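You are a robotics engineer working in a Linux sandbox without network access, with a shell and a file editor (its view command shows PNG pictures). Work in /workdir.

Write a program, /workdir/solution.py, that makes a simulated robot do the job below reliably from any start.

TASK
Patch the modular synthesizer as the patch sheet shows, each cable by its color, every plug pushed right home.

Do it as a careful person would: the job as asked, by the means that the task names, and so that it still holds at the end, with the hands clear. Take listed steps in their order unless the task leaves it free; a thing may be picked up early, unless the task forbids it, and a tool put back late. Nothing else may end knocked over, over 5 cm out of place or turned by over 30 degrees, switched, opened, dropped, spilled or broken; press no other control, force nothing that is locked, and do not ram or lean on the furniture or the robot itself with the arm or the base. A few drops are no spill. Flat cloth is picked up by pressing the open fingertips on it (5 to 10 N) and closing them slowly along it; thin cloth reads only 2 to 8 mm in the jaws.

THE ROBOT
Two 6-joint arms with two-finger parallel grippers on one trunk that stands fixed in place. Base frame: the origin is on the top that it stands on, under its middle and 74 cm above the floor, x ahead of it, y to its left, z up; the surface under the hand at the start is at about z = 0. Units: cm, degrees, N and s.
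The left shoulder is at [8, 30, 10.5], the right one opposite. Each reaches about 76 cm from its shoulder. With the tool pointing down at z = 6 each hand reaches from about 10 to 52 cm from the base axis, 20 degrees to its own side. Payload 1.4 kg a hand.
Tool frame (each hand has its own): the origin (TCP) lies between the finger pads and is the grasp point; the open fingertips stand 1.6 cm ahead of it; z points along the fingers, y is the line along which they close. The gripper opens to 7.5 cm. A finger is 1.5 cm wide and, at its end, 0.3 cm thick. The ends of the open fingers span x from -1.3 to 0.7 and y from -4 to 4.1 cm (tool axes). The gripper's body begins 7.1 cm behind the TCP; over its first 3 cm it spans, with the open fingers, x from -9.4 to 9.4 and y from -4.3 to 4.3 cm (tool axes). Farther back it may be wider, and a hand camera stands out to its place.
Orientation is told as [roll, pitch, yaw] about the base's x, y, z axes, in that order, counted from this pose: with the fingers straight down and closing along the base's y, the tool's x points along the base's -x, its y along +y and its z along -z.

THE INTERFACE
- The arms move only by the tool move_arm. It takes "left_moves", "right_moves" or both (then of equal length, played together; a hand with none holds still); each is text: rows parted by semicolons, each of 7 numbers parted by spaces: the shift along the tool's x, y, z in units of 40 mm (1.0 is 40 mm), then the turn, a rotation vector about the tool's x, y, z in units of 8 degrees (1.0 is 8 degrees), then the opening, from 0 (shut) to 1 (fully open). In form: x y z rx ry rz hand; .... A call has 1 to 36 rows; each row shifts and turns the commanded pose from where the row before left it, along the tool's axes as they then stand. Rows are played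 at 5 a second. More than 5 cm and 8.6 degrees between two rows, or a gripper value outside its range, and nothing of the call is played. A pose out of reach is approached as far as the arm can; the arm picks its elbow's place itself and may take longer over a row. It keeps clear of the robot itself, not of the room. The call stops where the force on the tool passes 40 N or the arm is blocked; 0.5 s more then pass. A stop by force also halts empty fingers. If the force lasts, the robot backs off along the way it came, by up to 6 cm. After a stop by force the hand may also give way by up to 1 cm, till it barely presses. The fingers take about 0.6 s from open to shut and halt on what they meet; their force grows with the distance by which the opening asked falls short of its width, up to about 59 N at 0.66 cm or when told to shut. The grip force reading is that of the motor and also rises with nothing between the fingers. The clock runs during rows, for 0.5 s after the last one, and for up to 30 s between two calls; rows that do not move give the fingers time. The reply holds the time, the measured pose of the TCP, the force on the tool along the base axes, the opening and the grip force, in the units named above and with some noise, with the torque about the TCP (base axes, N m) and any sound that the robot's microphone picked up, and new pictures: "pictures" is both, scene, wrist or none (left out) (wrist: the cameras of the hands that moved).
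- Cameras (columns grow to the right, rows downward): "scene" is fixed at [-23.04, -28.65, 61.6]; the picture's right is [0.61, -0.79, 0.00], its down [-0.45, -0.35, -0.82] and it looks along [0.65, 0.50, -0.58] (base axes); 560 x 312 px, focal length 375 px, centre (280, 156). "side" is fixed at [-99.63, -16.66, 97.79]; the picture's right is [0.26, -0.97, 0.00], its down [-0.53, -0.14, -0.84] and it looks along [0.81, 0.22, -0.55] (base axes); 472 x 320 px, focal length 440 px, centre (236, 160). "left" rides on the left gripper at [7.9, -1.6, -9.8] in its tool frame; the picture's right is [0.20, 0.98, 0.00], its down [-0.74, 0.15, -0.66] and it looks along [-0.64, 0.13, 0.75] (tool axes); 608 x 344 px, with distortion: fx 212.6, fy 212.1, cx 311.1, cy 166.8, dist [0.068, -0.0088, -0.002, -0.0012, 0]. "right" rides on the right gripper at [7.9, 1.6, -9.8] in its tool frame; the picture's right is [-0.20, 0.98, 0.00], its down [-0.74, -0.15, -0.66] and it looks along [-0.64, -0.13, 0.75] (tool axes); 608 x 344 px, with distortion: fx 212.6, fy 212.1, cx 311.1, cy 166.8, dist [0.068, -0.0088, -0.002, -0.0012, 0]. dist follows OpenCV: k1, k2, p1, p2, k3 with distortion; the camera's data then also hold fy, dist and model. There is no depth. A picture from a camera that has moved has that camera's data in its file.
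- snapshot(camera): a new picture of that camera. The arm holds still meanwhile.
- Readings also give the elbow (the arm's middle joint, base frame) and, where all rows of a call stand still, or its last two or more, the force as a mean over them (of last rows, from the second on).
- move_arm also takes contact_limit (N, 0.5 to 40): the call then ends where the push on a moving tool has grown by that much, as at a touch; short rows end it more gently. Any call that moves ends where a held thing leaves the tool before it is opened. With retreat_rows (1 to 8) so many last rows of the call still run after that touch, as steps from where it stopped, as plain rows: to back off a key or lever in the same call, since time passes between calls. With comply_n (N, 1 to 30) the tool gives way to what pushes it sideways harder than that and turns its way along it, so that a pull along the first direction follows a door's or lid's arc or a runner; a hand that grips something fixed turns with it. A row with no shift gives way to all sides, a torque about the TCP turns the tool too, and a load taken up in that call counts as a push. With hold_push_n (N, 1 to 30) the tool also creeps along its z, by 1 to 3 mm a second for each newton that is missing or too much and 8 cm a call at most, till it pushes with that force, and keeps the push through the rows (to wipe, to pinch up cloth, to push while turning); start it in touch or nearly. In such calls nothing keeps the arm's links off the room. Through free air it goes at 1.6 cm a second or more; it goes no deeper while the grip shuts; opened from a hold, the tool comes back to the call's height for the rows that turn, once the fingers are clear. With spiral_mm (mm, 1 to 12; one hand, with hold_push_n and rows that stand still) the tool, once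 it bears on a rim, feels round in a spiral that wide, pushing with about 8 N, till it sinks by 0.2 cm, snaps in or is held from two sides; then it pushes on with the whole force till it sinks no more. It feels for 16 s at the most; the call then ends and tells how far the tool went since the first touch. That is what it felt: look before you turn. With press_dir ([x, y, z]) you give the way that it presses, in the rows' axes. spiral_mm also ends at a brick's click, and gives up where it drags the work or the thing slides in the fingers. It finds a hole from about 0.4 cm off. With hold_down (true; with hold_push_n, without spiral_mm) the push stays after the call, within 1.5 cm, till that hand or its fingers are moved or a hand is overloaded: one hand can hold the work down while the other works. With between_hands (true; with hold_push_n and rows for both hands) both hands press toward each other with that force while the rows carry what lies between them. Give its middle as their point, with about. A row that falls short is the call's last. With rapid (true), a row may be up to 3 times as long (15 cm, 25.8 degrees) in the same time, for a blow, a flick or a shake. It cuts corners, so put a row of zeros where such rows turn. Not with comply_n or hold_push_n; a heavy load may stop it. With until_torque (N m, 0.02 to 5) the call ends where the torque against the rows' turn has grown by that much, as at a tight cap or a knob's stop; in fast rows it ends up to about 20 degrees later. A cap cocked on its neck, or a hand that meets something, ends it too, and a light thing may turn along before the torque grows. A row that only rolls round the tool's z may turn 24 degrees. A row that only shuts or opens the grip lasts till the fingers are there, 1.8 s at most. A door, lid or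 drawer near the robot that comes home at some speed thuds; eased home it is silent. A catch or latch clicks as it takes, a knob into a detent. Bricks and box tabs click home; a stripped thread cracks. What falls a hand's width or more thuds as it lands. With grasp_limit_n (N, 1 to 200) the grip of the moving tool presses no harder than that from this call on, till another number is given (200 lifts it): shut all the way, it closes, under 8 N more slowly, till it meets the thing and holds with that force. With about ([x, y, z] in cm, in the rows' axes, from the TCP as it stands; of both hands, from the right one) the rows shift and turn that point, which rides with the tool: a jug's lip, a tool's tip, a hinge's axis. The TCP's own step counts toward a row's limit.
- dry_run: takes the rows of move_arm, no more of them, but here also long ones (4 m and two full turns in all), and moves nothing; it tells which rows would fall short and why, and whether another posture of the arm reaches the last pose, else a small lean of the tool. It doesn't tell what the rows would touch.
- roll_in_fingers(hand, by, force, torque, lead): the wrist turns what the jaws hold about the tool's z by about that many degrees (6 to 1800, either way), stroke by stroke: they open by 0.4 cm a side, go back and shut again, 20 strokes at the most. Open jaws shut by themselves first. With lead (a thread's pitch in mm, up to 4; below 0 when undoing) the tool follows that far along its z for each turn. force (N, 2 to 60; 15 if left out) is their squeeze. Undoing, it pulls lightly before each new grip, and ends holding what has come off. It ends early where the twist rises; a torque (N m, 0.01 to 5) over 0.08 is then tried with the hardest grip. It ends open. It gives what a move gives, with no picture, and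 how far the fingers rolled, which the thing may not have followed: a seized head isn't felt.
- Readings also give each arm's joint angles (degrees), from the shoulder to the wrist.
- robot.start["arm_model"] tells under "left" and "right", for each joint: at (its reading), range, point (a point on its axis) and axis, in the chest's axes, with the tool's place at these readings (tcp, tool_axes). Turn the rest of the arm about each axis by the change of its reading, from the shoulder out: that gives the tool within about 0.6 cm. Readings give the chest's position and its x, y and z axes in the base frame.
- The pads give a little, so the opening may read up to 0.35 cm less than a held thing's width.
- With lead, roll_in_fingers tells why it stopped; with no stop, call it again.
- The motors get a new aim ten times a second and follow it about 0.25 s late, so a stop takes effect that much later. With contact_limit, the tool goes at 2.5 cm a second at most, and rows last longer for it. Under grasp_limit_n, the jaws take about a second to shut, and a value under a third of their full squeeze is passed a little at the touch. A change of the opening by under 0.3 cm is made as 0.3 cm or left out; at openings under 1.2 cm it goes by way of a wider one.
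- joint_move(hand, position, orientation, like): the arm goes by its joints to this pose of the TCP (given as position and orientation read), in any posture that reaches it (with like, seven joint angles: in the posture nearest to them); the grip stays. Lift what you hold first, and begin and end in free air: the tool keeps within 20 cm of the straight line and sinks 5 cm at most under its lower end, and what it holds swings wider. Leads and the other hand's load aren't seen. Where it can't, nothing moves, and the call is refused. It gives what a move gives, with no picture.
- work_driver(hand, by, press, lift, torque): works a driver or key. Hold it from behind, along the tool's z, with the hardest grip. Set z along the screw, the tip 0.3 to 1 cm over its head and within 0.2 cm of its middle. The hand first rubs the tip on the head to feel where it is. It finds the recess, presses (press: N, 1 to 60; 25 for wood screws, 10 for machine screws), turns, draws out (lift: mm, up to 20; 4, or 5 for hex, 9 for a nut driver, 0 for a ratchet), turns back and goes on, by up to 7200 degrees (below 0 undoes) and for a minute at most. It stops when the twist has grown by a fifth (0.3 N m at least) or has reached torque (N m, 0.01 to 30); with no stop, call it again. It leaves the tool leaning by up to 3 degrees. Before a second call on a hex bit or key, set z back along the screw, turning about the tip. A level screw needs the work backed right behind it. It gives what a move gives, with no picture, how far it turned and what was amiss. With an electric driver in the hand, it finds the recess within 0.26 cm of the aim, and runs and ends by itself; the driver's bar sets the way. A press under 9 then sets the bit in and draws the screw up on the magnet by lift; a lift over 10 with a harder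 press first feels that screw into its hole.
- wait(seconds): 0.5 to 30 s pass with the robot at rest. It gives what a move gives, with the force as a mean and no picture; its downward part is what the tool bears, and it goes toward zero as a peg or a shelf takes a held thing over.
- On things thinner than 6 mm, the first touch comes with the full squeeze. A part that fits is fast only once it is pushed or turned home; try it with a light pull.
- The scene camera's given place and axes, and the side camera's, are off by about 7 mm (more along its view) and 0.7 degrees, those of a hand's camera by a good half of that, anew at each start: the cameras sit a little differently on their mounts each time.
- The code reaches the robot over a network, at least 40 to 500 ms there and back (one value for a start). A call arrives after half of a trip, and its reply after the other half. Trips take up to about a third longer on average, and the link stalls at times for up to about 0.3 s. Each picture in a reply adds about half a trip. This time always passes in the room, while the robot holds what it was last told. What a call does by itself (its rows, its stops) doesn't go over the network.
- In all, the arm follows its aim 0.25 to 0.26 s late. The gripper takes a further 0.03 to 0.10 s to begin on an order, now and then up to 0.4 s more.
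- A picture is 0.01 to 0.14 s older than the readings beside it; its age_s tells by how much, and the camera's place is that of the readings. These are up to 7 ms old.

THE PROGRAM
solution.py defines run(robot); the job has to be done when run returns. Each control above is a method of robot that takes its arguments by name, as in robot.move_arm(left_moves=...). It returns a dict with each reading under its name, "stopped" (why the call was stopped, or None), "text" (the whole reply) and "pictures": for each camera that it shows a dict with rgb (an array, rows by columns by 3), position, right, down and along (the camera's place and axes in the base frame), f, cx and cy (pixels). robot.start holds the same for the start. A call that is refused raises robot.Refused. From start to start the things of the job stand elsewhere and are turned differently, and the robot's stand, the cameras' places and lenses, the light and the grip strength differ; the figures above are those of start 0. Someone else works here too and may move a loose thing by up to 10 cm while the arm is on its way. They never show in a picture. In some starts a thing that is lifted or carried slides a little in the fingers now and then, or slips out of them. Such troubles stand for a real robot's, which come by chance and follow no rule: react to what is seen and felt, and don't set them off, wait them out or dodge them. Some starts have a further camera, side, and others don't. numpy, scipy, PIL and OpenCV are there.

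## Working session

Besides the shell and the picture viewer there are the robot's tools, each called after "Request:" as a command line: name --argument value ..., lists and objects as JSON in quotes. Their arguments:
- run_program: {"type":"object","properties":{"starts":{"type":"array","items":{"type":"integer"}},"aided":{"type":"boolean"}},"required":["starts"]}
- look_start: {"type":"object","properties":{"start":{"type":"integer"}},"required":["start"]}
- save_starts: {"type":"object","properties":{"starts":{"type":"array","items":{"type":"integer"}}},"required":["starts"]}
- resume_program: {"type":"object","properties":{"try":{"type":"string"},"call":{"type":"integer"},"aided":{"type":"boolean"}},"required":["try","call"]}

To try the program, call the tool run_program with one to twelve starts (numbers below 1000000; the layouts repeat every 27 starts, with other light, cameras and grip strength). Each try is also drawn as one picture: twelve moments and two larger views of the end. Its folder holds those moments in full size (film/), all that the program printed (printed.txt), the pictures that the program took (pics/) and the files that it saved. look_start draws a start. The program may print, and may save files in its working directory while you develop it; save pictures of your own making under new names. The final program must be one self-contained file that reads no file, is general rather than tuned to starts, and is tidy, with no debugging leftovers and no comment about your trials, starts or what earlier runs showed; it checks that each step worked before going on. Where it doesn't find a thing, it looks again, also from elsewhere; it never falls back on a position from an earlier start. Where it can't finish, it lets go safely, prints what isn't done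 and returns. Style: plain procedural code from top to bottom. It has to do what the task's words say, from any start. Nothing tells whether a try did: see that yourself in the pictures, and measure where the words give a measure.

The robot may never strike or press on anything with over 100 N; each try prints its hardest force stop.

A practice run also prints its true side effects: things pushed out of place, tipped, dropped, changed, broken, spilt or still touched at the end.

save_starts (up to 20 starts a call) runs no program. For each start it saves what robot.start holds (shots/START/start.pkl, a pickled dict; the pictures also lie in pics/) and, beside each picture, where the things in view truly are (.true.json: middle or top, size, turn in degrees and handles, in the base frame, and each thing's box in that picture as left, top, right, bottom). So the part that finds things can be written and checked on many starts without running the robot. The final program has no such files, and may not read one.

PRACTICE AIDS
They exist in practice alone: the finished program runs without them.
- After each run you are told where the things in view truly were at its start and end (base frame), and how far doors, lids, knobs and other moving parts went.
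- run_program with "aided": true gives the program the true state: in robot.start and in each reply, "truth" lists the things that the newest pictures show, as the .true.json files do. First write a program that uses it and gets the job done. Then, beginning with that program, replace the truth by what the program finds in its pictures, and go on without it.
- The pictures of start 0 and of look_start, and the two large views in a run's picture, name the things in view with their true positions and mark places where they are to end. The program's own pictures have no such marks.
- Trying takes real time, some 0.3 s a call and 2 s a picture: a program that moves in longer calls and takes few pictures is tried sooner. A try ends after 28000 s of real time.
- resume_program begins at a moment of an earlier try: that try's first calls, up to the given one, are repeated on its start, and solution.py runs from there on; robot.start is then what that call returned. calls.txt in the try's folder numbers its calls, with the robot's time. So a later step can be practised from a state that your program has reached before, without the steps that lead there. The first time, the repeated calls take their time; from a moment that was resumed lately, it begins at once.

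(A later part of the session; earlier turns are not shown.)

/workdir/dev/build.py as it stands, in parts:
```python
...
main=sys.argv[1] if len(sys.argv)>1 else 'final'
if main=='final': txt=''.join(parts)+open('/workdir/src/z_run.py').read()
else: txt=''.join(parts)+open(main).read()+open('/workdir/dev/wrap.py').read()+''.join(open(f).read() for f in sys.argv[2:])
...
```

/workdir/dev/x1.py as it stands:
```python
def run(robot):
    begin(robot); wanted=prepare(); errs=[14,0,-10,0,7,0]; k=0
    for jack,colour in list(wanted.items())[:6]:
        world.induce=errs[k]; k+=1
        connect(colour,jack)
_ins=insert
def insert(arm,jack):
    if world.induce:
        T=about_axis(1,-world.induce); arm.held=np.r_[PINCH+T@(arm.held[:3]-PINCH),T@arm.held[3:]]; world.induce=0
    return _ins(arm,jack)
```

```bash
cd /workdir && cat src/k_take.py src/l_insert.py
```

```text
# ---------------------------------------------------------------- finding and taking plugs

SURE = 0.6  # the likeness from which on a thing counts as a plug


def looker(spot):
    """The arm at work, unless the other is much nearer to a spot."""
    return min(ARMS, key=lambda arm: length(spot - arm.base) + 12 * arm.parked)


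def likely_spots(colour):
    """Places to look at for a loose plug of a colour, the likeliest first."""
    if colour in world.last_seen:
        yield world.last_seen[colour]
    for name in world.fixed_cameras:
        for plug, _ in find_plugs([snapshot(name)], colour, flat=True)[:1]:
            yield plug[:3]
    for uv in ((0, -20), (-30, -15), (30, -15), (0, -2), (0, -38)):
        yield on_plane(world.panel, uv) * [1, 1, 0]


def locate(colour):
    """The loose plugs of a colour, seen from two sides, and these two views."""
    for spot in likely_spots(colour):
        views = [look_at(looker(spot), spot, (24, 30, 38), (50, 70, 88))]
        for _ in range(3):
            found = find_plugs(views[-2:], colour)
            if len(views) > 1 and found and found[0][1] > SURE:
                world.last_seen[colour] = found[0][0][:3]
                return [sharpened(views[-2:], colour, plug) for plug, score in found if score > SURE], views[-2:]
            found = found or find_plugs(views[-1:], colour)
            if not found:
                break
            spot, way = found[0][0][:3], azimuth_of(found[0][0][3:])
            views.append(look_at(looker(spot), spot, (18, 23, 29), (30, 42, 55), views[-2:], (way - 90, way + 90)))
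    return [], []


def tether(colour):
    """The place of the jack that holds a cable's other plug, or None."""
    return next((jack_place(jack) for jack, owner in world.filled.items() if owner == colour), None)


def choose_grasp(plugs, colour, costs, whim):
    """The best grasp on one of the plugs; one that can't be followed by an insertion costs more. Whim varies the choice."""
    options, detour = [], 14 if tether(colour) is None else 25
    for arm, plug in product(ARMS, plugs):
        rods = standing_rods() + [plug_rod(neighbour) for neighbour in plugs if neighbour is not plug]
        wide = 3.0 if lies_flat(plug) else 3.8
        for gap, skew in [(wide, skew) for skew in (0, -20, 20, -40, 40, -60, 60)] + [(2.0, 0)]:
            for grasp in grasps(arm, plug, rods, gap, skew):
                onward = costs[arm.name].get(grasp.slant, detour + 0.03 * angle_between(grasp.R[:, 2], -UP))
                options.append((grasp.cost + onward + 1.5 * (gap < wide) + world.dice.uniform(0, whim), grasp))
    if not options:
        raise RuntimeError("the plug is out of reach")
    return min(options, key=lambda option: option[0])[1]


def swing(a, b):
    """The least rotation that takes one direction to another."""
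    return turn(unit(np.cross(a, b)) * angle_between(a, b))


def in_world(arm, held):
    p, R = true_pose(arm)
    return np.concatenate([p + held[..., :3] @ R.T, held[..., 3:] @ R.T], -1)


def fit_held(arm, view, colour):
    """The plug in the tool's axes, corrected by a view as far as that can tell, and how well it fits."""
    sight = unit((arm.held[:3] - arm.mount[0]) * [1, 0, 1])
    changes = np.array([[*(0.5 * np.cross(sight, [0, 1, 0])), 0, 0, 0], [0, 0.08, 0, 0, 0, 0], [0, 0, 0, 0, 0.04, 0]])

    def score(shares):
        plugs = in_world(arm, normal_plugs(arm.held + shares @ changes))
        return (likeness(view, colour, plugs) + likeness(view, colour, plugs, True)) / 2 - 0.005 * (shares ** 2).sum(-1)

    best, top = climb(score, np.zeros(3), np.ones(3))
    return normal_plugs(arm.held + best @ changes), top


def take(grasp, colour):
    """Closes the fingers on a plug, looking at it anew on the way, and lifts it."""
    arm, plug, R, gap = grasp.arm, grasp.plug, grasp.R, grasp.gap
    take_turn(arm)
    arm.gap = gap
    travel(arm, [joints_of(arm, grasp_place(plug, R, gap, grasp.lead)[0] + 5 * way_out(R), R)], picture=True)
    for off in (2.2, 0):
        view = see(arm)
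        refit, score = refit_plug(view, colour, plug, UP if lies_flat(plug) else unit(plug[:3] - view["p"]))
        if score < 0.3:
            raise RuntimeError("the plug is not where it was")
        plug, R = refit, swing(plug[3:], refit[3:]) @ R
        place, short = grasp_place(plug, R, gap, grasp.lead)
        if off or short:
            follow(arm, line_to(arm, place + off * way_out(R), R), speed=0.3, picture=off > 0)
        else:
            reach(arm, place, R)
    grounded = lies_flat(plug) and short > 0
    if grounded:
        press(arm, true_pose(arm)[0], [(0.3, 0, 0.7), (0.6, 0, 0.7), (0.6, 0, 0.7)])
    p, R = true_pose(arm)
    grip(arm, 0, picture=True)
    if not 0.85 < arm.width < 1.35:
        raise RuntimeError("the fingers did not close on the plug's body")
    lifted = grounded * (lowest_finger(p, R, 1.1, slice(4)) - floor_under(plug[:3]))
    arm.held = normal_plugs(np.r_[(plug[:3] + lifted * UP - p) @ R, plug[3:] @ R] * [1, 0, 1, 1, 0, 1])
    held, score = fit_held(arm, see(arm), colour)
    arm.held, arm.colour, arm.taken_as = held if score > 0.25 else arm.held, colour, R
    if grasp.slant > 0 and not -0.6 < (arm.held[:3] - PINCH) @ arm.held[3:] < LEAD + 0.65:
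        arm.held = None
        raise RuntimeError("the grip is too near an end of the plug")
    withdraw(arm, 4)


def clutter(views, colour, points):
    """How much of other cables the views show around points on the table, from 0 to 1."""
    shown = [np.max([tint(view, c) for c in COLOURS if c != colour], 0) * view["free"] for view in views]
    ring = np.vstack([heading(np.arange(0, 360, 15)) * radius for radius in (1, 2, 3, 4)])
    return np.max([sample(image, project(view, points[:, None] + ring)).mean(1) for view, image in zip(views, shown)], 0) ** 0.5


def table_spots(colour, views):
    """Open places on the table for a plug of a colour, and a cost for each."""
    spots = np.column_stack(grid(np.arange(4, 56, 2.5), np.arange(-62, 63, 2.5), [PLUG_RADIUS]))
    local = in_axes(world.panel, spots)
    spots = spots[(np.abs(local[:, 0]) < 42) & (local[:, 1] > -42) & (synth_distance(spots) > 5)]
    if tether(colour) is None:
        strain = 0
    else:
        spots = spots[length(spots - tether(colour)) < 30]
        strain = 0.3 * np.maximum(length(spots - tether(colour)) - 24, 0)
    return spots, strain + (6 * clutter(views, colour, spots) if views else 0) + world.dice.uniform(0, 0.7, len(spots))


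def turn_in_fingers(arm, views):
    """Presses the held plug flat on the table and tilts the hand over it, so that it turns to a useful slant."""
    plug, (spots, cost) = in_world(arm, arm.held), table_spots(arm.colour, views)
    lead = (arm.held[:3] - PINCH) @ arm.held[3:]
    pivot = arm.held[:3] - lead * arm.held[3:]
    index, swerve = grid(range(len(spots)), np.arange(-90, 91, 15))
    spots, cost = spots[index.astype(int)], cost[index.astype(int)] + 0.02 * np.abs(swerve)
    tilts = np.linspace(90 - angle_between(arm.held[3:], UP), 34.5, 13)
    R = pointing((azimuth_of(plug[3:]) + swerve)[:, None], tilts, 180)
    p = spots[:, None] - R @ pivot
    p[..., 2] -= lowest_finger(p, R, 1.1)
    q = joints_of(arm, p[:, ::6], R[:, ::6])
    cost += 0.08 * length(spots - plug[:3]) + 0.2 * np.maximum(12 - joint_room(q).min(1), 0) + 0.02 * np.abs(q[:, -1, 4])
    fit = np.flatnonzero(joint_room(q).min(1) > 5)
    fit = fit[np.argsort(cost[fit])[:1500]]
    fit = fit[clearance(arm, q[fit], 1.1, standing_rods(), 0).min(1) > 1][:12]
    best = fit[travel(arm, joints_of(arm, p[fit, 0] + 3 * UP, R[fit, 0]), picture=True)]
    see(arm)
    follow(arm, line_to(arm, p[best, 0] + 0.3 * UP, R[best, 0]), speed=0.3)
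    grip(arm, 0, squeeze=LIGHT_SQUEEZE)
    rows = [0, 0, *range(len(tilts)), -1, -1]
    bear(arm, p[best, rows] - 0.2 * UP, R[best, rows], 4)
    grip(arm, 0, picture=True)
    if arm.width < 0.85:
        raise RuntimeError("the plug has slipped")
    way = about_axis(1, 4 + 90 - angle_between(true_pose(arm)[1][:, 2], -UP))[:, 2]
    arm.held = np.r_[pivot + lead * way, way] * [1, 0, 1, 1, 1, 1]
    held, score = fit_held(arm, see(arm), arm.colour)
    arm.held, arm.taken_as = held if score > 0.25 else arm.held, R[best, -1]
    withdraw(arm, 4)


def flat_grasp_costs(plugs, costs):
    """Roughly, what it would cost to take and insert each of many plugs that lie on the table."""
    best, azimuth = np.full(len(plugs), 30.0), np.degrees(np.arctan2(plugs[:, 4], plugs[:, 3]))
    for arm, slant in product(ARMS, (56, 90)):
        R = pointing(azimuth[:, None] + [-20, 0, 20], 90 - slant, 180)
        q = joints_of(arm, plugs[:, None, :3] + UP, R)
        cramped = np.maximum(12 - joint_room(q).min(1), 0) + 4 * np.maximum(2.5 - clearance(arm, q[:, 1], 3.0, [], 0), 0)
        best = np.minimum(best, costs[arm.name].get(slant, 30) + 0.5 * cramped)
    return best


def lay_down(arm, costs, views=()):
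    """Draws the held plug to a place on the table where it can be taken for its jack, and lets it go."""
    plug, R, colour = in_world(arm, arm.held), arm.taken_as, arm.colour
    way = unit(R @ arm.held[3:] * [1, 1, 0])
    spots, cost = table_spots(colour, views)
    drags = (spots - plug[:3]) * [1, 1, 0]
    swerve = np.degrees(np.arctan2(np.cross(way, drags)[:, 2], drags @ way))
    turns = about_axis(2, swerve * (1 - np.exp(-length(drags) / 12)))
    R = turns @ R
    p = spots - R @ arm.held[:3]
    p[:, 2] -= np.minimum(lowest_finger(p, R, 1.2), (p + R @ (arm.held[:3] + TIP * arm.held[3:]))[:, 2]) - 0.5
    cost += flat_grasp_costs(np.hstack([spots, turns @ way]), costs) + 0.06 * length(drags) + 0.015 * np.abs(swerve)
    cost += np.maximum(8 - length(drags), 0)
    ahead = p + UP * 3 - unit(drags) * np.minimum(length(drags) / 2, 8)[:, None]
    q, before = joints_of(arm, p, R), joints_of(arm, ahead, R)
    fit = np.flatnonzero(np.minimum(joint_room(q), joint_room(before)) > 5)
    fit = fit[np.minimum(*(clearance(arm, x[fit], 3.0, standing_rods(), 0) for x in (q, before))) > 1]
    fit = fit[np.argsort(cost[fit])[:12]]
    best = fit[travel(arm, before[fit])]
    follow(arm, line_to(arm, p[best], R[best]), speed=0.4)
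    grip(arm, 3.0)
    arm.held, world.last_seen[colour] = None, spots[best]
    withdraw(arm, 5)


def fetch(colour, jack, whim):
    """Gets a plug into a hand that can insert it, first moving or turning it if it lies awkwardly.

    Returns that arm, or None if the plug seems to stand in the jack already.
    """
    costs = {arm.name: insertion_costs(arm, jack) for arm in ARMS}
    for moves in range(4):
        plugs, views = locate(colour)
        if not plugs or any(rod_distance(plug[:3], jack_place(jack), jack_place(jack) + 3 * UP) < 0.8 and plug[5] < -0.8 for plug in plugs):
            world.filled[jack] = colour
            world.doubtful.add(jack)
            return None
        grasp = choose_grasp(plugs, colour, costs, whim + 0.5 * moves)
        take(grasp, colour)
        if grasp.slant in costs[grasp.arm.name]:
            if grasp.slant in STEEP_SLANTS:
                turn_in_fingers(grasp.arm, views)
            return grasp.arm
        lay_down(grasp.arm, costs, views)
    raise RuntimeError("the plug will not lie within reach")


# ---------------------------------------------------------------- inserting plugs

HOVER = 0.8  # the tip's height over the panel from which it is set down
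STROKES = (0.35, -0.55, 0.7, -0.85, 1.0, -1.1, 0.6)  # the joints' play and give take up about half a centimetre of each


def tip_of(arm):
    plug = in_world(arm, arm.held)
    return plug[:3] + TIP * plug[3:]


def carry(arm, jack):
    """Brings the held plug upright over a jack; returns the hand's azimuth."""
    azimuths = insertions(arm, arm.held, jack)[0]
    if len(azimuths) and arm.colour not in world.filled.values():
        # Coming low and from the front, it draws the cable's other plug onto the open table.
        back, tilt = grid((20, 16), (50, 35, 20, 5))
        fronts = on_plane(world.panel, (JACK_UV[jack][0], 0)) - world.panel[1][:, 1] * back[:, None] + UP * 7
        q = joints_of(arm, fronts, pointing(azimuths[0], tilt))
        q = q[(joint_room(q) > 5) & (clearance(arm, q, arm.width, standing_rods()) > 2.5)]
        if len(q):
            travel(arm, q)
    return azimuths[travel(arm, joints_of(arm, *upright_pose(arm.held, jack_place(jack) + UP * 4.5, azimuths)), picture=True)]


def set_down(arm, target, azimuth, rub):
    """Sets the tip down on the panel and maybe rubs it sideways, so that it drops into a hole nearby; tells where it ends."""
    hover = HOVER if rub else 2 * HOVER
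    follow(arm, line_to(arm, *upright_pose(arm.held, target + UP * hover, azimuth)), speed=0.3, picture=True)
    see(arm)
    for _ in range(3):
        tip = tip_of(arm)
        fall = joint_ways(arm, tip)[1]
        miss = target + fall * hover / fall[2] - tip
        if length(miss - fall * miss[2] / fall[2]) > (0.08 if rub else 0.4) or abs(miss[2]) > 0.4:
            nudge(arm, tip, miss)
    sink = tip_of(arm)[2] - target[2] + (0.35 if rub else 0.7)
    steps = [(sink * share, 0, 0.7) for share in np.linspace(0.3, 1, 4 if rub else 7)] + [(sink, 0, 2.5 if rub else 1.5)] * 2
    if rub:
        steps += [(sink, stroke, 2.5) for stroke in STROKES for _ in range(3)] + [(sink, 0, push) for push in (2.5, 5, 6, 6, 6)]
    if not press(arm, tip_of(arm), steps) or arm.width < 0.85:
        raise RuntimeError("the plug has slipped")
    relax(arm, picture=True)
    see(arm)
    return tip_of(arm)


def insert(arm, jack):
    """Finds a jack with the tip of the held plug; returns the hand's azimuth."""
    azimuth, place = carry(arm, jack), jack_place(jack)
    see(arm)
    # Pictures tell least about where the tip is along the line of sight, so that is the way to search.
    # The height at which the tip seems to meet the bare panel tells where to begin.
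    level = set_down(arm, place + heading(azimuth + 90), azimuth, rub=False)[2] - PANEL_HEIGHT
    sight = unit(tip_of(arm) - hand_camera(arm)["p"])
    offsets = np.arange(-1.2, 1.21, 0.04)
    seeming = 0.04 + offsets * sight[2] / length(sight[:2])
    chances = 1 / ((1 + (offsets / 0.5) ** 2) * (1 + ((seeming - level) / 0.25) ** 2)) ** 2
    for _ in range(9):
        best = offsets[np.argmax(blur(chances, 3))]
        miss = set_down(arm, place + (best - 0.1) * heading(azimuth) + level * UP, azimuth, rub=True) - place
        if miss[2] < level - 0.2 and abs(miss @ heading(azimuth + 90)) < 0.3:
            world.filled[jack] = arm.colour
            return azimuth
        level = max(level, (level + miss[2]) / 2)
        if level > 1:
            break
        chances *= 1 - 0.85 * np.exp(-((offsets - best) / 0.2) ** 4)
    raise RuntimeError("the plug did not find the jack")


def stand_up(arm, jack, azimuth):
    """With the pin in the mouth of the jack and a light grip, the hand swings up over the plug, then sways it.

    The plug sinks in as it passes through the upright.
    """
    p, R = true_pose(arm)
    pivot = arm.held[:3] - ((arm.held[:3] - PINCH) @ arm.held[3:]) * arm.held[3:]
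    error = (tip_of(arm) - jack_place(jack)) @ heading(azimuth)
    tilt = angle_between(R[:, 2], -UP)
    turns = np.linspace(0, pushing_slant(arm, jack, np.array([azimuth]))[0][0] - tilt, 10)
    sways = np.sin(np.radians(np.arange(0, 721, 30))) * np.linspace(0.9, 0.3, 25)
    shifts = np.r_[np.linspace(0, -error / 2, 10), sways - error / 2]
    axes = np.array([turn(-np.cross(UP, heading(azimuth)) * angle) @ R for angle in np.r_[turns, [turns[-1]] * 25]])
    grip(arm, 0, squeeze=LIGHT_SQUEEZE)
    bear(arm, p + R @ pivot + shifts[:, None] * heading(azimuth) - axes @ pivot, axes, np.r_[[7] * 10, np.linspace(9, 13, 25)])
    relax(arm)


def push_in(arm, jack):
    """Pushes ever harder, rocking the hand about the pin, until the plug snaps home or the arm can do no more; lets it go."""
    most, place = min(strength(arm, true_joints(arm), jack_place(jack)), FIRM), jack_place(jack)
    grip(arm, 0, squeeze=30)
    for share, rock in ((0.45, 5), (0.7, 3.5), (1, 0)):
        if world.snapped or arm.width < 0.85:
            break
        if rock:
            p, R = true_pose(arm)
            turns = np.array([turn(R[:, 1] * rock * wave) for wave in np.sin(np.radians(np.arange(0, 361, 22.5)))])
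            bear(arm, place + turns @ (p - place), turns @ R, share * most)
        else:
            press(arm, place, [(0.1, 0.1 * (-1) ** (row // 2), most) for row in range(7)])
    relax(arm)
    grip(arm, 2.6)
    arm.held = None


def pushing_pose(arm, jack, azimuth):
    slant = pushing_slant(arm, jack, np.array([azimuth]))[0][0]
    return upright_pose(held_at(slant), jack_place(jack) - UP * 0.6, azimuth)


def reach_for_standing(jack):
    """Brings open fingers over the plug that stands in a jack; returns the arm and the hand's azimuth."""
    options = [(cost + world.dice.uniform(0, 1.5), arm.side, azimuth) for arm in ARMS for slant in (24, 36)
               for azimuth, cost in zip(*insertions(arm, held_at(slant), jack))]
    if not options:
        raise RuntimeError("the jack is out of reach")
    _, side, azimuth = min(options)
    arm = LEFT if side == LEFT.side else RIGHT
    take_turn(arm)
    arm.gap = 2.6
    p, R = pushing_pose(arm, jack, azimuth)
    travel(arm, [joints_of(arm, p + 5 * way_out(R), R)], picture=True)
    see(arm)
    return arm, azimuth


def regrip(arm, jack, azimuth):
    """Takes a plug that stands in its jack from more above, where the arm can push harder."""
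    get_in_step(arm)
    follow(arm, line_to(arm, *pushing_pose(arm, jack, azimuth)), speed=0.4, picture=True)
    see(arm)
    reach(arm, *pushing_pose(arm, jack, azimuth))
    grip(arm, 0)
    if 0.85 < arm.width < 1.5:
        return
    if jack in world.doubtful:
        world.last_seen[world.filled.pop(jack)] = jack_place(jack)
    world.doubtful ^= {jack}
    raise RuntimeError("the fingers found no plug in the jack")


def plug_in(colour, jack, whim):
    """Puts a plug of a colour into a jack, unless one stands there, and pushes it until it snaps home."""
    world.snapped = False
    arm = None if jack in world.filled else fetch(colour, jack, whim)
    if arm:
        azimuth = insert(arm, jack)
        stand_up(arm, jack, azimuth)
        push_in(arm, jack)
    else:
        arm, azimuth = reach_for_standing(jack)
    for _ in range(2):
        if not world.snapped:
            regrip(arm, jack, azimuth)
            push_in(arm, jack)
    world.last_seen[colour] = on_plane(world.panel, (JACK_UV[jack][0], -15)) * [1, 1, 0]
    withdraw(arm, 5)
    if not world.snapped:
        raise RuntimeError("the plug did not snap home")


def back_off(arm, jack):
    """After a mishap, the hand lays down what it holds, or else lets it go, and rises."""
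    if arm.held is not None and arm.width > 0.5 and jack not in world.filled:
        with suppress(RuntimeError):
            withdraw(arm, 4)
            lay_down(arm, {arm.name: insertion_costs(arm, jack) for arm in ARMS})
            return
    if arm.held is not None:
        world.last_seen[arm.colour], arm.held = true_pose(arm)[0] * [1, 1, 0], None
    get_in_step(arm)
    relax(arm)
    grip(arm, max(arm.gap, 2.6))
    if among_cords(arm, true_joints(arm)) > 0:
        with suppress(RuntimeError):
            withdraw(arm, 5)


def connect(colour, jack):
    """Tries several times to get a plug home in a jack; tells whether it did."""
    for attempt in range(6):
        try:
            plug_in(colour, jack, whim=0.6 * attempt)
            return True
        except RuntimeError:
            for arm in (arm for arm in ARMS if not arm.parked):
                back_off(arm, jack)
        if world.snapped:
            return True
    return False
```

```bash
cd /workdir && cat src/d_panel.py src/m_sheet.py && cat dev/hooks.py dev/wrap.py dev/s.py
```

```text
# ---------------------------------------------------------------- the panel
# Panel axes: u along the row of modules, v towards the knobs, from the middle of the face.

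MODULES = ("SEQUENCER", "OSCILLATOR", "FILTER", "ENVELOPE", "AMPLIFIER")
MODULE_WIDTH = 7.62
PANEL_HEIGHT = 5.0
ROW_V = {"out": -4.2, "in": -0.3}
JACK_UV = {(row, column): np.array([(column // 2 - 2) * MODULE_WIDTH + (1.8 if column % 2 else -1.8), v])
           for row, v in ROW_V.items() for column in range(10)}
ART_SPAN = np.array([22.0, 8.0])
ART_STEP = 0.04


@lru_cache(maxsize=1)
def panel_art():
    """The panel's face as a grey picture, u to the right and v downwards."""
    u, v = np.meshgrid(*(np.arange(-s, s + 1e-6, ART_STEP) for s in ART_SPAN))
    across = np.abs((u + 2.5 * MODULE_WIDTH) % MODULE_WIDTH - MODULE_WIDTH / 2)
    beside = np.abs(across - 1.8)
    art = np.full(u.shape, 165, np.float32)
    art[(across < 3.42) & (v > -5.7) & (v < -2.22)] = 45
    art[(beside < 1.15) & (np.abs(v + 3.0) < 0.3)] = 90
    art[(beside < 1.15) & (np.abs(v - 0.87) < 0.28)] = 125
    art[(across < 2.7) & (np.abs(v - 2.45) < 0.35)] = 115
    for row in ROW_V.values():
        art[np.hypot(beside, v - row) < 0.57] = 115
        art[np.hypot(beside, v - row) < 0.2] = 8
    art[np.hypot(across - 3.41, np.abs(v) - 6.07) < 0.22] = 100
    art[np.hypot(beside, v - 5.0) < 0.85] = 20
    art[across > 3.78] = 70
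    art[np.abs(u) > 2.5 * MODULE_WIDTH] = 50
    art[v < -6.43] = 25
    art[v > 6.43] = 90
    return blur(art, 0.8)


def on_plane(plane, uv):
    """Base-frame points of (u, v) on a plane, given as its origin and axes."""
    return plane[0] + np.asarray(uv) @ plane[1][:, :2].T


def level_plane(x, y, yaw):
    return np.array([x, y, PANEL_HEIGHT]), turn([0, 0, yaw])


def contrast(image, valid, sigma):
    """Brighter or darker than the surroundings, from -1 to 1; 0 where nothing is seen."""
    level = np.log(image + 12) * valid
    return np.tanh((level - blur(level, sigma) / (blur(valid, sigma) + 1e-3)) / 0.3) * valid


def flattened(view, plane, span, step):
    """The contrast picture of a plane as the view shows it."""
    u, v = np.meshgrid(*(np.arange(-s, s + 1e-6, step) for s in span))
    pixels = project(view, on_plane(plane, np.stack([u, v], -1)))
    scale = step * view["lens"][0] / np.linalg.norm(plane[0] - view["p"])
    valid = (sample(view["free"].astype(np.float32), pixels) > 0.99).astype(np.float32)
    return contrast(sample(blur(view["grey"], max(0.3, 0.35 * scale)), pixels), valid, 1.5 / step)


@lru_cache(maxsize=4)
def panel_pattern(step):
    u, v = np.meshgrid(*(np.arange(-s, s + 1e-6, step) for s in ART_SPAN))
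    art = sample(blur(panel_art(), 0.45 * step / ART_STEP), (np.stack([u, v], -1) + ART_SPAN) / ART_STEP)
    return contrast(art, np.ones_like(art), 1.5 / step) * (v < 4.0)


def best_shift(view, plane, reach, step=0.25):
    """How well, and at what shift within reach, the panel's pattern matches on a plane."""
    pattern = panel_pattern(step)
    scores = cv2.matchTemplate(flattened(view, plane, ART_SPAN + reach, step), pattern, cv2.TM_CCORR)
    _, best, _, where = cv2.minMaxLoc(scores)
    return best / float((pattern * pattern).sum()), np.array(where) * step - reach


def rendered_panel(view, plane):
    shape = view["grey"].shape
    local = ray_table(view["lens"], shape, 2) @ (view["R"].T @ plane[1]).astype(np.float32)
    eye = ((view["p"] - plane[0]) @ plane[1]).astype(np.float32)
    uv = eye[:2] + local[..., :2] * (eye[2] / np.maximum(-local[..., 2:], 1e-3))
    art = sample(panel_art(), np.clip((uv + ART_SPAN) / ART_STEP, -5, 5000), 60)
    return blur(cv2.resize(art, shape[::-1], interpolation=cv2.INTER_AREA), 0.7)


def peak(scores):
    """Height and sub-pixel place of the best score, or None if it lies on the border."""
    _, best, _, (x, y) = cv2.minMaxLoc(scores)
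    if not (0 < x < scores.shape[1] - 1 and 0 < y < scores.shape[0] - 1):
        return None
    offsets = [(a - c) / (2 * min(a - 2 * best + c, -1e-6))
               for a, c in (scores[y, [x - 1, x + 1]], scores[[y - 1, y + 1], x])]
    return best, np.array([x, y]) + offsets


def panel_marks(view, plane, reach, size):
    """Pairs of points on the plane and the pixels where the view shows them."""
    borders = [((k - 2.5) * MODULE_WIDTH, v) for k in range(6) for v in (-5.9, -2.2)]
    marks = np.array([*JACK_UV.values(), *borders])
    expected = rendered_panel(view, plane)
    corners = project(view, on_plane(plane, marks[:, None] + size * np.array([[1, 0], [0, 1], [-1, 0], [0, -1]])))
    points = on_plane(plane, marks)
    height, width = expected.shape
    found = []
    for point, pixel, box in zip(points, project(view, points), corners):
        x, y = np.round(pixel).astype(int)
        w, h = np.clip(np.ptp(box, axis=0) / 2, 4, 30).astype(int)
        left, right, top, bottom = max(x - w, reach), min(x + w + 1, width - reach), max(y - h, reach), min(y + h + 1, height - reach)
        if right - left < 1.6 * w or bottom - top < 1.6 * h or view["free"][top:bottom, left:right].mean() < 0.9:
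            continue
        window = view["grey"][top - reach:bottom + reach, left - reach:right + reach]
        match = peak(cv2.matchTemplate(window, expected[top:bottom, left:right], cv2.TM_CCOEFF_NORMED))
        if match and match[0] > 0.7:
            found.append((point, pixel + match[1] - reach))
    return np.array([f[0] for f in found]), np.array([f[1] for f in found])


def fit_view(view, points, pixels, doubt, slack):
    """Moves the camera, within about doubt (cm, degrees), so that points fall on pixels."""
    weights = np.repeat(1 / np.array(doubt), 3)

    def misfit(change):
        errors = project(moved(view, change), points) - pixels
        size = np.linalg.norm(errors, axis=1, keepdims=True) / slack + 1e-9
        return np.r_[(errors / slack * np.sqrt(np.log1p(size ** 2)) / size).ravel() * 2, change * weights]

    result = moved(view, least_squares(misfit, np.zeros(6), method="lm", max_nfev=200).x)
    return result, np.linalg.norm(project(result, points) - pixels, axis=1)


def register(view, plane, doubt):
    """The view with its camera's place corrected against the panel, or None."""
    fitted = view
    if doubt[1] > 2:
        trials = [moved(view, np.r_[0, 0, 0, a, b, c]) for a in (-5, 0, 5) for b in (-5, 0, 5) for c in (-4, 0, 4)]
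        matches = [best_shift(trial, plane, 5.0) for trial in trials]
        index = max(range(len(trials)), key=lambda i: matches[i][0])
        fitted = moved(trials[index], np.r_[-plane[1][:, :2] @ matches[index][1], 0, 0, 0])
    for reach, size, slack in ((12, 1.8, 3.0), (6, 1.2, 1.2), (3, 0.85, 0.5), (2, 0.85, 0.4)):
        points, pixels = panel_marks(fitted, plane, reach, size)
        if len(points) >= 4:
            fitted, errors = fit_view(fitted, points, pixels, doubt, slack)
    if len(points) < 7 or (errors < 0.7).sum() < max(7, 0.6 * len(points)):
        return None
    return dict(fitted, marks=(((points - plane[0]) @ plane[1])[errors < 0.7, :2], pixels[errors < 0.7]))


# ---------------------------------------------------------------- the patch sheet
# The sheet leans behind the synthesizer. It shows the panel with a dot on each jack in use, and a list of the cables below.

LIST_UV = np.array([(-17.0, -8.5 - 1.6 * line) for line in range(5)])


def sheet_plane(back, yaw):
    axes = world.room[1] @ about_axis(2, yaw) @ about_axis(0, 60)
    return on_plane(world.room, (0, back)) - UP * PANEL_HEIGHT + axes[:, 1] * 21.2, axes


def coloured_spots(view, plane, spots):
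    """For each colour, which of some spots of the sheet has it; None unless that is clear."""
    def colours(uv):
        return sample(np.float32(view["rgb"]), project(view, on_plane(plane, uv)))

    paper = np.percentile(colours(np.column_stack(grid(np.arange(-14, 15), np.arange(-15, -8, 0.7)))), 80, axis=0)
    inks = colours(spots[:, None] + 0.2 * heading(np.arange(0, 360, 60))[:, :2]).mean(1) / paper
    hue, saturation, value = cv2.cvtColor(np.float32(inks)[None], cv2.COLOR_RGB2HSV)[0].T
    scores = {colour: saturation * np.minimum(3 * value, 1) * (1 - (((hue - own + 180) % 360 - 180) / 36) ** 2) for colour, own in HUES.items()}
    scores["white"] = 1.5 * (inks.min(1) - 0.55)
    best = {colour: int(np.argmax(score)) for colour, score in scores.items()}
    clear = all(np.sort(score)[-1] > 0.15 + max(np.sort(score)[-2], 0.05) for score in scores.values())
    return best if clear and len(set(best.values())) == len(COLOURS) else None


def patch_shown(view):
    """The cables' colours and their two jacks, in the order of the sheet's list, or None."""
    planes = [sheet_plane(back, yaw) for back in (6, 9, 12) for yaw in (-7, 0, 7)]
    _, shift, plane = max(((*best_shift(view, plane, 10.0), plane) for plane in planes), key=lambda match: match[0])
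    plane = on_plane(plane, shift), plane[1]
    view = register(view, plane, (6, 2))
    if view is None:
        return None
    rows = {row: coloured_spots(view, plane, np.array([JACK_UV[row, column] for column in range(10)])) for row in ROW_V}
    lines = coloured_spots(view, plane, LIST_UV)
    if not (lines and all(rows.values())):
        return None
    return [(colour, [(row, rows[row][colour]) for row in ROW_V]) for colour in sorted(lines, key=lines.get)]


def read_sheet():
    middle, views = on_plane(sheet_plane(10, 0), (0, -4)), []
    for arm in 3 * sorted(ARMS, key=lambda arm: length(middle - arm.base) + 12 * arm.parked):
        with suppress(RuntimeError):
            views.append(look_at(arm, middle, (32, 38), (10, 25, 40), views, facing=[azimuth_of(world.room[1][:, 1])]))
            for view in [views[-1], *map(snapshot, world.fixed_cameras if len(views) > 2 else ())]:
                patch = patch_shown(view)
                if patch:
                    return patch
    raise RuntimeError("the patch sheet could not be read")

# ======== hooks
def _truth(colour):
    T=world.reply.get('truth') or []
    T=T.get('things',[]) if isinstance(T,dict) else T
    return [(t['centre'],t['yaw'],t.get('tilt')) for t in T if t['name']==colour+' plug']
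def _short(x):
    if isinstance(x,SimpleNamespace) and hasattr(x,'slant'): return f'<{x.arm.name} s{x.slant:.0f} t{angle_between(x.R[:,2],-UP):.0f} c{x.cost:.1f} {x.plug}>'
    if isinstance(x,SimpleNamespace): return getattr(x,'name',None) or f'<{x.arm.name} {x.slant:.0f} c{x.cost:.1f} {x.plug}>'
    if isinstance(x,dict): return ('view'+('+' if 'marks' in x else '-')) if 'rgb' in x else 'dict'
    if isinstance(x,(list,tuple)): return '['+' '.join(_short(y) for y in x[:6])+']'
    if isinstance(x,(float,np.floating)): return f'{x:.2f}'
    if isinstance(x,np.ndarray) and x.size>12: return f'array{x.shape}'
    return str(x)
def _hook(name,extra=None):
    if name not in globals(): return
    f=globals()[name]
    def g(*a,**k):
        try: r=f(*a,**k)
        except RuntimeError as e: note(name,_short(a),'RAISED',e); raise
        note(name,_short(a),'->',_short(r),*(extra(r,*a,**k) if extra else ())); return r
    globals()[name]=g
def _sum(): return dict(state=world.state.copy(),filled=dict(world.filled))
def _k_see(r,arm): keep('see',arm=arm.name,p=r['p'],R=r['R'],marks='marks' in r,held=arm.held,width=arm.width,pose=true_pose(arm),**_sum()); return ()
_see0=see
def see(arm):
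    before=hand_camera(arm); r=_see0(arm); _k_see(r,arm)
    note('   see',arm.name,len(r['marks'][0]) if 'marks' in r else '-',r['p']-before['p'],f"{length(turn_of(r['R']@before['R'].T)):.2f}"); return r
for _n in ('calibrate','choose_grasp','find_plugs','insert','plug_in','connect','push_in','regrip','rake','read_sheet','seat_depth','back_off','park','refind_panel'): _hook(_n)
_hook('locate',lambda r,c,*k:(_truth(c),))
_hook('lay_down',lambda r,a,*k:(world.last_seen[a.colour],_truth(a.colour)))
_hook('take',lambda r,g,c:(g.arm.held,g.arm.width))
_hook('fit_held',lambda r,a,v,c,*k:(_truth(c),))
def _rel(a,t):
    d=unit(true_pose(a)[1][:,2]*[1,1,0]); j=min(JACK_UV,key=lambda j:length(jack_place(j)-t)); m=tip_of(a)-jack_place(j); return np.array([m@d,m@np.cross(UP,d),m[2]])
_hook('set_down',lambda r,a,t,*k,**kk:('rel',_rel(a,t),[x for x in _truth(a.colour) if length(np.array(x[0])-t)<7]))
_hook('carry',lambda r,a,*k:(_truth(a.colour),))
_hook('refit_plug')
_SNAPS={}
def _ncalls(): return sum(1 for e in _LOG if e[0]=='call')+_BASE[0]
def _plain(x):
    if x is LEFT or x is RIGHT: return ('arm',x.name)
    if isinstance(x,(list,tuple)) and any(isinstance(y,dict) for y in x): return None
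    return x if not isinstance(x,SimpleNamespace) else None
def _snapper(name):
    if name not in globals(): return
    f=globals()[name]
    def g(*a,**k):
        w={n:v for n,v in vars(world).items() if n not in('robot','reply')}
        _SNAPS.setdefault(_ncalls(),_pk.dumps((name,[_plain(x) for x in a],w,vars(LEFT),vars(RIGHT)))); note('>>',name,_short(a)); return f(*a,**k)
    globals()[name]=g
for _n in ('connect','plug_in','insert','inspect'): _snapper(_n)
_dump0=dump
def dump(): _dump0(); _pk.dump(_SNAPS,open('snaps.pkl','wb'))
def restore(robot,run_name,call):
    name,a,w,l,r=_pk.loads(_pk.load(open(f'/workdir/runs/{run_name}/snaps.pkl','rb'))[call])
    vars(world).update(w); vars(LEFT).update(l); vars(RIGHT).update(r); world.robot=robot; world.reply=dict(robot.start,pictures={}); _BASE[0]=call; note('RESUMED',call)
    if 'clock' in robot.start: take_reply(world.reply)
    else: take_reply(robot.wait(seconds=0.5))
    return [(LEFT if x[1]=='left' else RIGHT) if isinstance(x,tuple) and x[0]=='arm' else x for x in a]
def _tilt(arm):
    p,R=true_pose(arm); T=_truth(arm.colour)
    if not T: return ''
    c,y,t=min(T,key=lambda t:length(np.array(t[0])-p)); d=np.radians(y-90-azimuth_of(np.cross(R[:,1],UP)))
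    way=np.r_[heading(y-90)[:2]*math.sin(math.radians(t)),-math.cos(math.radians(t))]@R
    return f"z{c[2]} al{t*np.cos(d):.0f} sd{t*np.sin(d):.0f} ht{angle_between(R[:,2],-UP):.0f} slant{math.degrees(math.atan2(way[0],way[2])):.0f}/{math.degrees(math.atan2(arm.held[3],arm.held[5])) if arm.held is not None else 0:.0f} w{arm.width} F{world.reply[arm.name+'_contact_force'][2]:.0f} g{world.reply[arm.name+'_grip_force']:.0f}"
def _brief(name):
    f=globals()[name]
    def g(arm,*a,**k):
        b=_tilt(arm)
        try: r=f(arm,*a,**k)
        except RuntimeError as e: note('##',name,b,'RAISED',e); raise
        note('##',name,b,'=>',_tilt(arm)); return r
    globals()[name]=g
for _n in ('bear','turn_in_fingers','push_in','regrip'): _brief(_n)

# ======== dev wrapper
import pickle as _pk, time as _tm, traceback as _tb, os as _os
np.set_printoptions(suppress=True, precision=2, linewidth=200)
_LOG = []
_OUT = [None]
_BASE = [0]
def note(*a):
    if _OUT[0] is None: _OUT[0] = open('notes.txt', 'w')
    print(f'[{sum(1 for e in _LOG if e[0] == "call")+_BASE[0]} t{world.reply.get("clock",0):.0f}]', *a, file=_OUT[0], flush=True)
def keep(tag, **k): _LOG.append(('keep', tag, k))
class _Proxy:
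    def __init__(s, r): s.r = r; s.start = r.start; s.Refused = r.Refused; _LOG.append(('start', r.start))
    def __getattr__(s, n):
        def f(**k):
            try: r = getattr(s.r, n)(**k)
            except s.r.Refused as e:
                _LOG.append(('call', n, k, {'refused': str(e)})); note('REFUSED', n, e); raise
            c = dict(r); c['pictures'] = {a: {x: y for x, y in p.items() if x != 'rgb'} for a, p in r.get('pictures', {}).items()}
            if 'truth' in c: c['truth'] = [{x: t.get(x) for x in ('name', 'centre', 'yaw', 'tilt')} for t in c['truth'] if 'plug' in t['name'] or 'synth' in t['name']]
            c['text'] = c.get('text', '')[:0]
            _LOG.append(('call', n, k, c))
            if r.get('stopped') or 'out of reach' in r.get('text',''): note('STOP', r['stopped'], [l for l in r['text'].split('\n') if 'out of reach' in l])
            if r.get('heard'): note('heard', r['heard'])
            return r
        return f
def dump(): _pk.dump(_LOG, open('log.pkl', 'wb'))
_run = run
def run(robot):
    t = _tm.process_time()
    try: _run(_Proxy(robot))
    except Exception:
        note(_tb.format_exc()); print('CRASH', _tb.format_exc()[-150:])
    dump(); print('cpu', round(_tm.process_time() - t), 'calls', sum(1 for e in _LOG if e[0] == 'call'))
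"""compact summary: s.py RUN... ; one line per attempt that is not a plain success"""
import sys,re,glob,os
for run in sys.argv[1:]:
  for d in sorted(glob.glob(f'/workdir/runs/{run}*')):
    try: L=open(d+'/notes.txt').read().split('\n')
    except FileNotFoundError: continue
    out=[];cur=None;good=[]
    for l in L:
        m=re.match(r'\[(\d+) t(\d+)\] +(.*)',l)
        if not m:
            if 'Error' in l: out.append('  '+l[:150])
            continue
        n,t,r=m.groups()
        if r.startswith('>> plug_in'):
            a=re.findall(r'\w+',r[10:]); cur=dict(n=n,t=int(t),w=a[0][0]+':'+a[1]+a[2],ev=[],pecks=0,laid=0)
        elif cur is None:
            if 'RAISED' in r and 'back_off' in r and out: out[-1]+=' BO!'
            elif 'RAISED' in r and 'lay_down' not in r: out.append(f'  [{n}] '+r[:100])
        elif r.startswith('take'):
            g=re.search(r'<(\w)\w+ s(\S+) t(\d+)',r); w=re.search(r'(\S+)$',r)[1]
            cur['ev'].append(f'{g[1].upper()}s{g[2]}t{g[3]}'+('!' if 'RAISED' in r else f'w{w}'))
        elif r.startswith('lay_down'): cur['ev'].append('lay'+('!' if 'RAISED' in r else '')); cur['laid']+=1
        elif r.startswith('set_down'): cur['pecks']+=1
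        elif r.startswith('insert'): cur['ev'].append(f"p{cur['pecks']-1}")
        elif r.startswith('regrip'): cur['ev'].append('rg')
        elif r.startswith(('STOP','REFUSED')): cur['ev'].append(f'[{n}]'+next((k for k in ('other arm','body','blocked','force','left the tool','REFUSED','out of reach') if k in r),r[:40]))
        elif r.startswith('heard') and 'snap' not in r: cur['ev'].append(f'[{n}]'+r[:20])
        elif r.startswith('plug_in'):
            s=f"{cur['w']} {int(t)-cur['t']}s "+' '.join(cur['ev'])
            if 'RAISED' in r: out.append(f"  [{cur['n']}-{n}] {s} X {r.split('RAISED')[1][:60]}")
            else: good.append(f"{cur['w']}"+('*'*cur['laid'])+f"/{cur['pecks']-1}"+''.join(' '+e for e in cur['ev'] if e.startswith('[')))
            cur=None
    print(d.split('/')[-1],f't={t} calls={n}','ok:',' '.join(good))
    last=None;k=0;shown=0
    for o in out+['']:
        key=re.sub(r'\[[\d-]+\]|\d+s |\w:\w+','',o)
        if key==last: k+=1; continue
        if k: print(f'     x{k} more')
        k=0;last=key;shown+=1
        if o and shown<=int(os.environ.get('N',14)): print(o[:170])
        elif shown>int(os.environ.get('N',14)): k=0; last=None
```

```bash
cd /workdir && python3 - <<'E'
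z=open('src/z_run.py').read()
i=z.index('def run(robot)')
open('src/x_start.py','a').write(z[:i])
open('src/z_run.py','w').write(z[i:])
E
tail -12 src/x_start.py; python3 dev/build.py dev/x1.py dev/hooks.py && time python3 dev/dry.py 4 1500
```

```text
        arm.at_rest = arm_rods(arm, arm.q)
        arm.wall = max(21.0, float((in_axes(world.room, centres)[:, 1] + radii).max()))


def prepare():
    """Calibrates both arms against the panel and reads the sheet; returns the colour that belongs in each jack."""
    for arm in sorted(ARMS, key=lambda arm: -length(arm.base - world.panel[0])):
        calibrate(arm)
    pin_panel()
    return {jack: colour for colour, jacks in read_sheet() for jack in jacks}


1809 lines
CRASH line 677, in follow
  File "<string>", line 632, in play
  File "<string>", line 1715, in f
  File "<string>", line 14, in move_arm
KeyError: 'grasp'

cpu 0 calls 0
[0 t0] Traceback (most recent call last):
  File "<string>", line 1730, in run
  File "<string>", line 1691, in run
  File "<string>", line 1685, in prepare
  File "<string>", line 1752, in g
  File "<string>", line 868, in calibrate
  File "<string>", line 852, in look_at
  File "<string>", line 790, in take_turn
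  File "<string>", line 1752, in g
  File "<string>", line 784, in park
  File "<string>", line 773, in travel
  File "<string>", line 677, in follow
  File "<string>", line 632, in play
  File "<string>", line 1715, in f
  File "<string>", line 14, in move_arm
KeyError: 'grasp'


real	0m0.826s
user	0m0.839s
sys	0m0.076s
```

```bash
cd /workdir && cat dev/dry.py; cat dev/fake.py | head -40
```

```text
import sys,pickle,os,shutil,time
os.makedirs('/tmp/dry',exist_ok=True); os.chdir('/tmp/dry')
exec(open('/workdir/solution.py').read()); exec(open('/workdir/dev/fake.py').read())
st=pickle.load(open(f'/workdir/shots/{sys.argv[1]}/start.pkl','rb'))
run(Fake(st)); print(open('notes.txt').read()[-int(sys.argv[2]):])
# kinematic stand-in for dry checks
class Fake:
    class Refused(Exception): pass
    def __init__(s,st):
        s.start=st; s.P={h:(np.array(st[h+'_position']),Rotation.from_euler('xyz',st[h+'_orientation'],degrees=True).as_matrix()@TOOL_DOWN) for h in ("left","right")}; s.w={h:7.49 for h in ("left","right")}; s.t=0; s.n=0
    def rep(s):
        r=dict(s.start); r['text']=''; r['clock']=s.t; s.n+=1
        for h,(p,R) in s.P.items():
            r[h+'_position']=p; r[h+'_orientation']=Rotation.from_matrix(R@TOOL_DOWN).as_euler('xyz',degrees=True); r[h+'_grip_width']=s.w[h]
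        return r
    def snapshot(s,camera): return {'pictures':s.start['pictures']}
    def move_arm(s,pictures=None,**k):
        for a,t in k.items():
            h=a.split('_')[0]; p,R=s.P[h]; rows=t.split(';'); assert len(rows)<=36
            for row in rows:
                v=np.array(row.split(),float); assert length(v[:3])*4<=5 and length(v[3:6])*8<=8.6
                p,R=p+R@v[:3]*4,R@turn(v[3:6]*8); s.t+=.2; s.w[h]=v[6]*7.5
            s.P[h]=p,R; s.t+=.5
        return s.rep()
```

```bash
cd /workdir && sed -i 's/        for a,t in k.items():/        for a,t in ((a,t) for a,t in k.items() if a.endswith("_moves")):/' dev/fake.py && time python3 dev/dry.py 4 700; python3 -m pyflakes solution.py 2>/dev/null | head
```

```text
CRASH tring>", line 1685, in prepare
  File "<string>", line 1752, in g
  File "<string>", line 871, in calibrate
RuntimeError: the panel is not to be seen

cpu 2 calls 8
[1 t5] park [left] -> None
[2 t9]    see right - [0. 0. 0.] 0.00
[3 t12]    see right - [0. 0. 0.] 0.00
[4 t15]    see right - [0. 0. 0.] 0.00
[5 t19]    see right - [0. 0. 0.] 0.00
[6 t21]    see right - [0. 0. 0.] 0.00
[7 t26]    see right - [0. 0. 0.] 0.00
[8 t28]    see right - [0. 0. 0.] 0.00
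[8 t28] calibrate [right] RAISED the panel is not to be seen
[8 t28] Traceback (most recent call last):
  File "<string>", line 1730, in run
  File "<string>", line 1691, in run
  File "<string>", line 1685, in prepare
  File "<string>", line 1752, in g
  File "<string>", line 871, in calibrate
RuntimeError: the panel is not to be seen


real	0m2.497s
user	0m2.497s
sys	0m0.260s
```

Request:
run_program --starts '[4]' --aided true

```text
start 4: the program ran to its end; ended at 1494 s after 602 calls; force stops 0; side effects: none; picture: runs/032_start4/film.png
truly, at the start (base frame, cm): yellow patch cable middle [49.2, 29.2, 0.3]; yellow plug middle [40.6, 35.4, 0.6], turned -130.0 degrees; yellow plug middle [38.1, 32.5, 0.6], turned -130.0 degrees; red patch cable middle [69.2, 46.6, 0.3]; red plug middle [60.7, 54.0, 0.6], turned -122.0 degrees; red plug middle [58.7, 50.8, 0.6], turned -122.0 degrees; green patch cable middle [57.0, 30.9, 0.3]; green plug middle [51.9, 41.9, 0.6], turned -161.0 degrees; green plug middle [48.4, 40.7, 0.6], turned -161.0 degrees; blue patch cable middle [11.7, 1.2, 0.4]; blue plug middle [9.2, 12.7, 0.6], turned -157.0 degrees; blue plug middle [5.5, 10.2, 0.6], turned -162.0 degrees; white patch cable middle [17.3, -5.7, 0.3]; white plug middle [15.1, 5.6, 0.6], turned -157.0 degrees; white plug middle [11.9, 4.0, 0.6], turned -164.0 degrees; patch sheet middle [55.0, -3.1, 13.3], turned -133.0 degrees
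truly, at the end (base frame, cm): yellow patch cable middle [45.0, 25.1, 3.0]; yellow plug middle [36.4, 17.0, 0.7], turned -52.0 degrees; yellow plug middle [45.8, 14.0, 5.9], turned -33.0 degrees; red patch cable middle [50.3, 17.6, 7.6]; red plug middle [42.5, 10.3, 5.8], turned -62.0 degrees; red plug middle [43.6, 18.3, 6.2], turned -136.0 degrees; green patch cable middle [41.6, 24.8, 4.1]; green plug middle [46.7, 20.8, 6.3], turned -130.0 degrees; green plug middle [37.3, 35.5, 0.6], turned 134.0 degrees; blue patch cable middle [11.7, 1.2, 0.4]; blue plug middle [9.2, 12.7, 0.6], turned -157.0 degrees; blue plug middle [5.5, 10.2, 0.6], turned -162.0 degrees; white patch cable middle [17.3, -5.7, 0.3]; white plug middle [15.1, 5.6, 0.6], turned -157.0 degrees; white plug middle [11.9, 4.0, 0.6], turned -164.0 degrees; modular synthesizer middle [38.8, 9.2, 3.2], turned -142.0 degrees
cpu 53 calls 602
```

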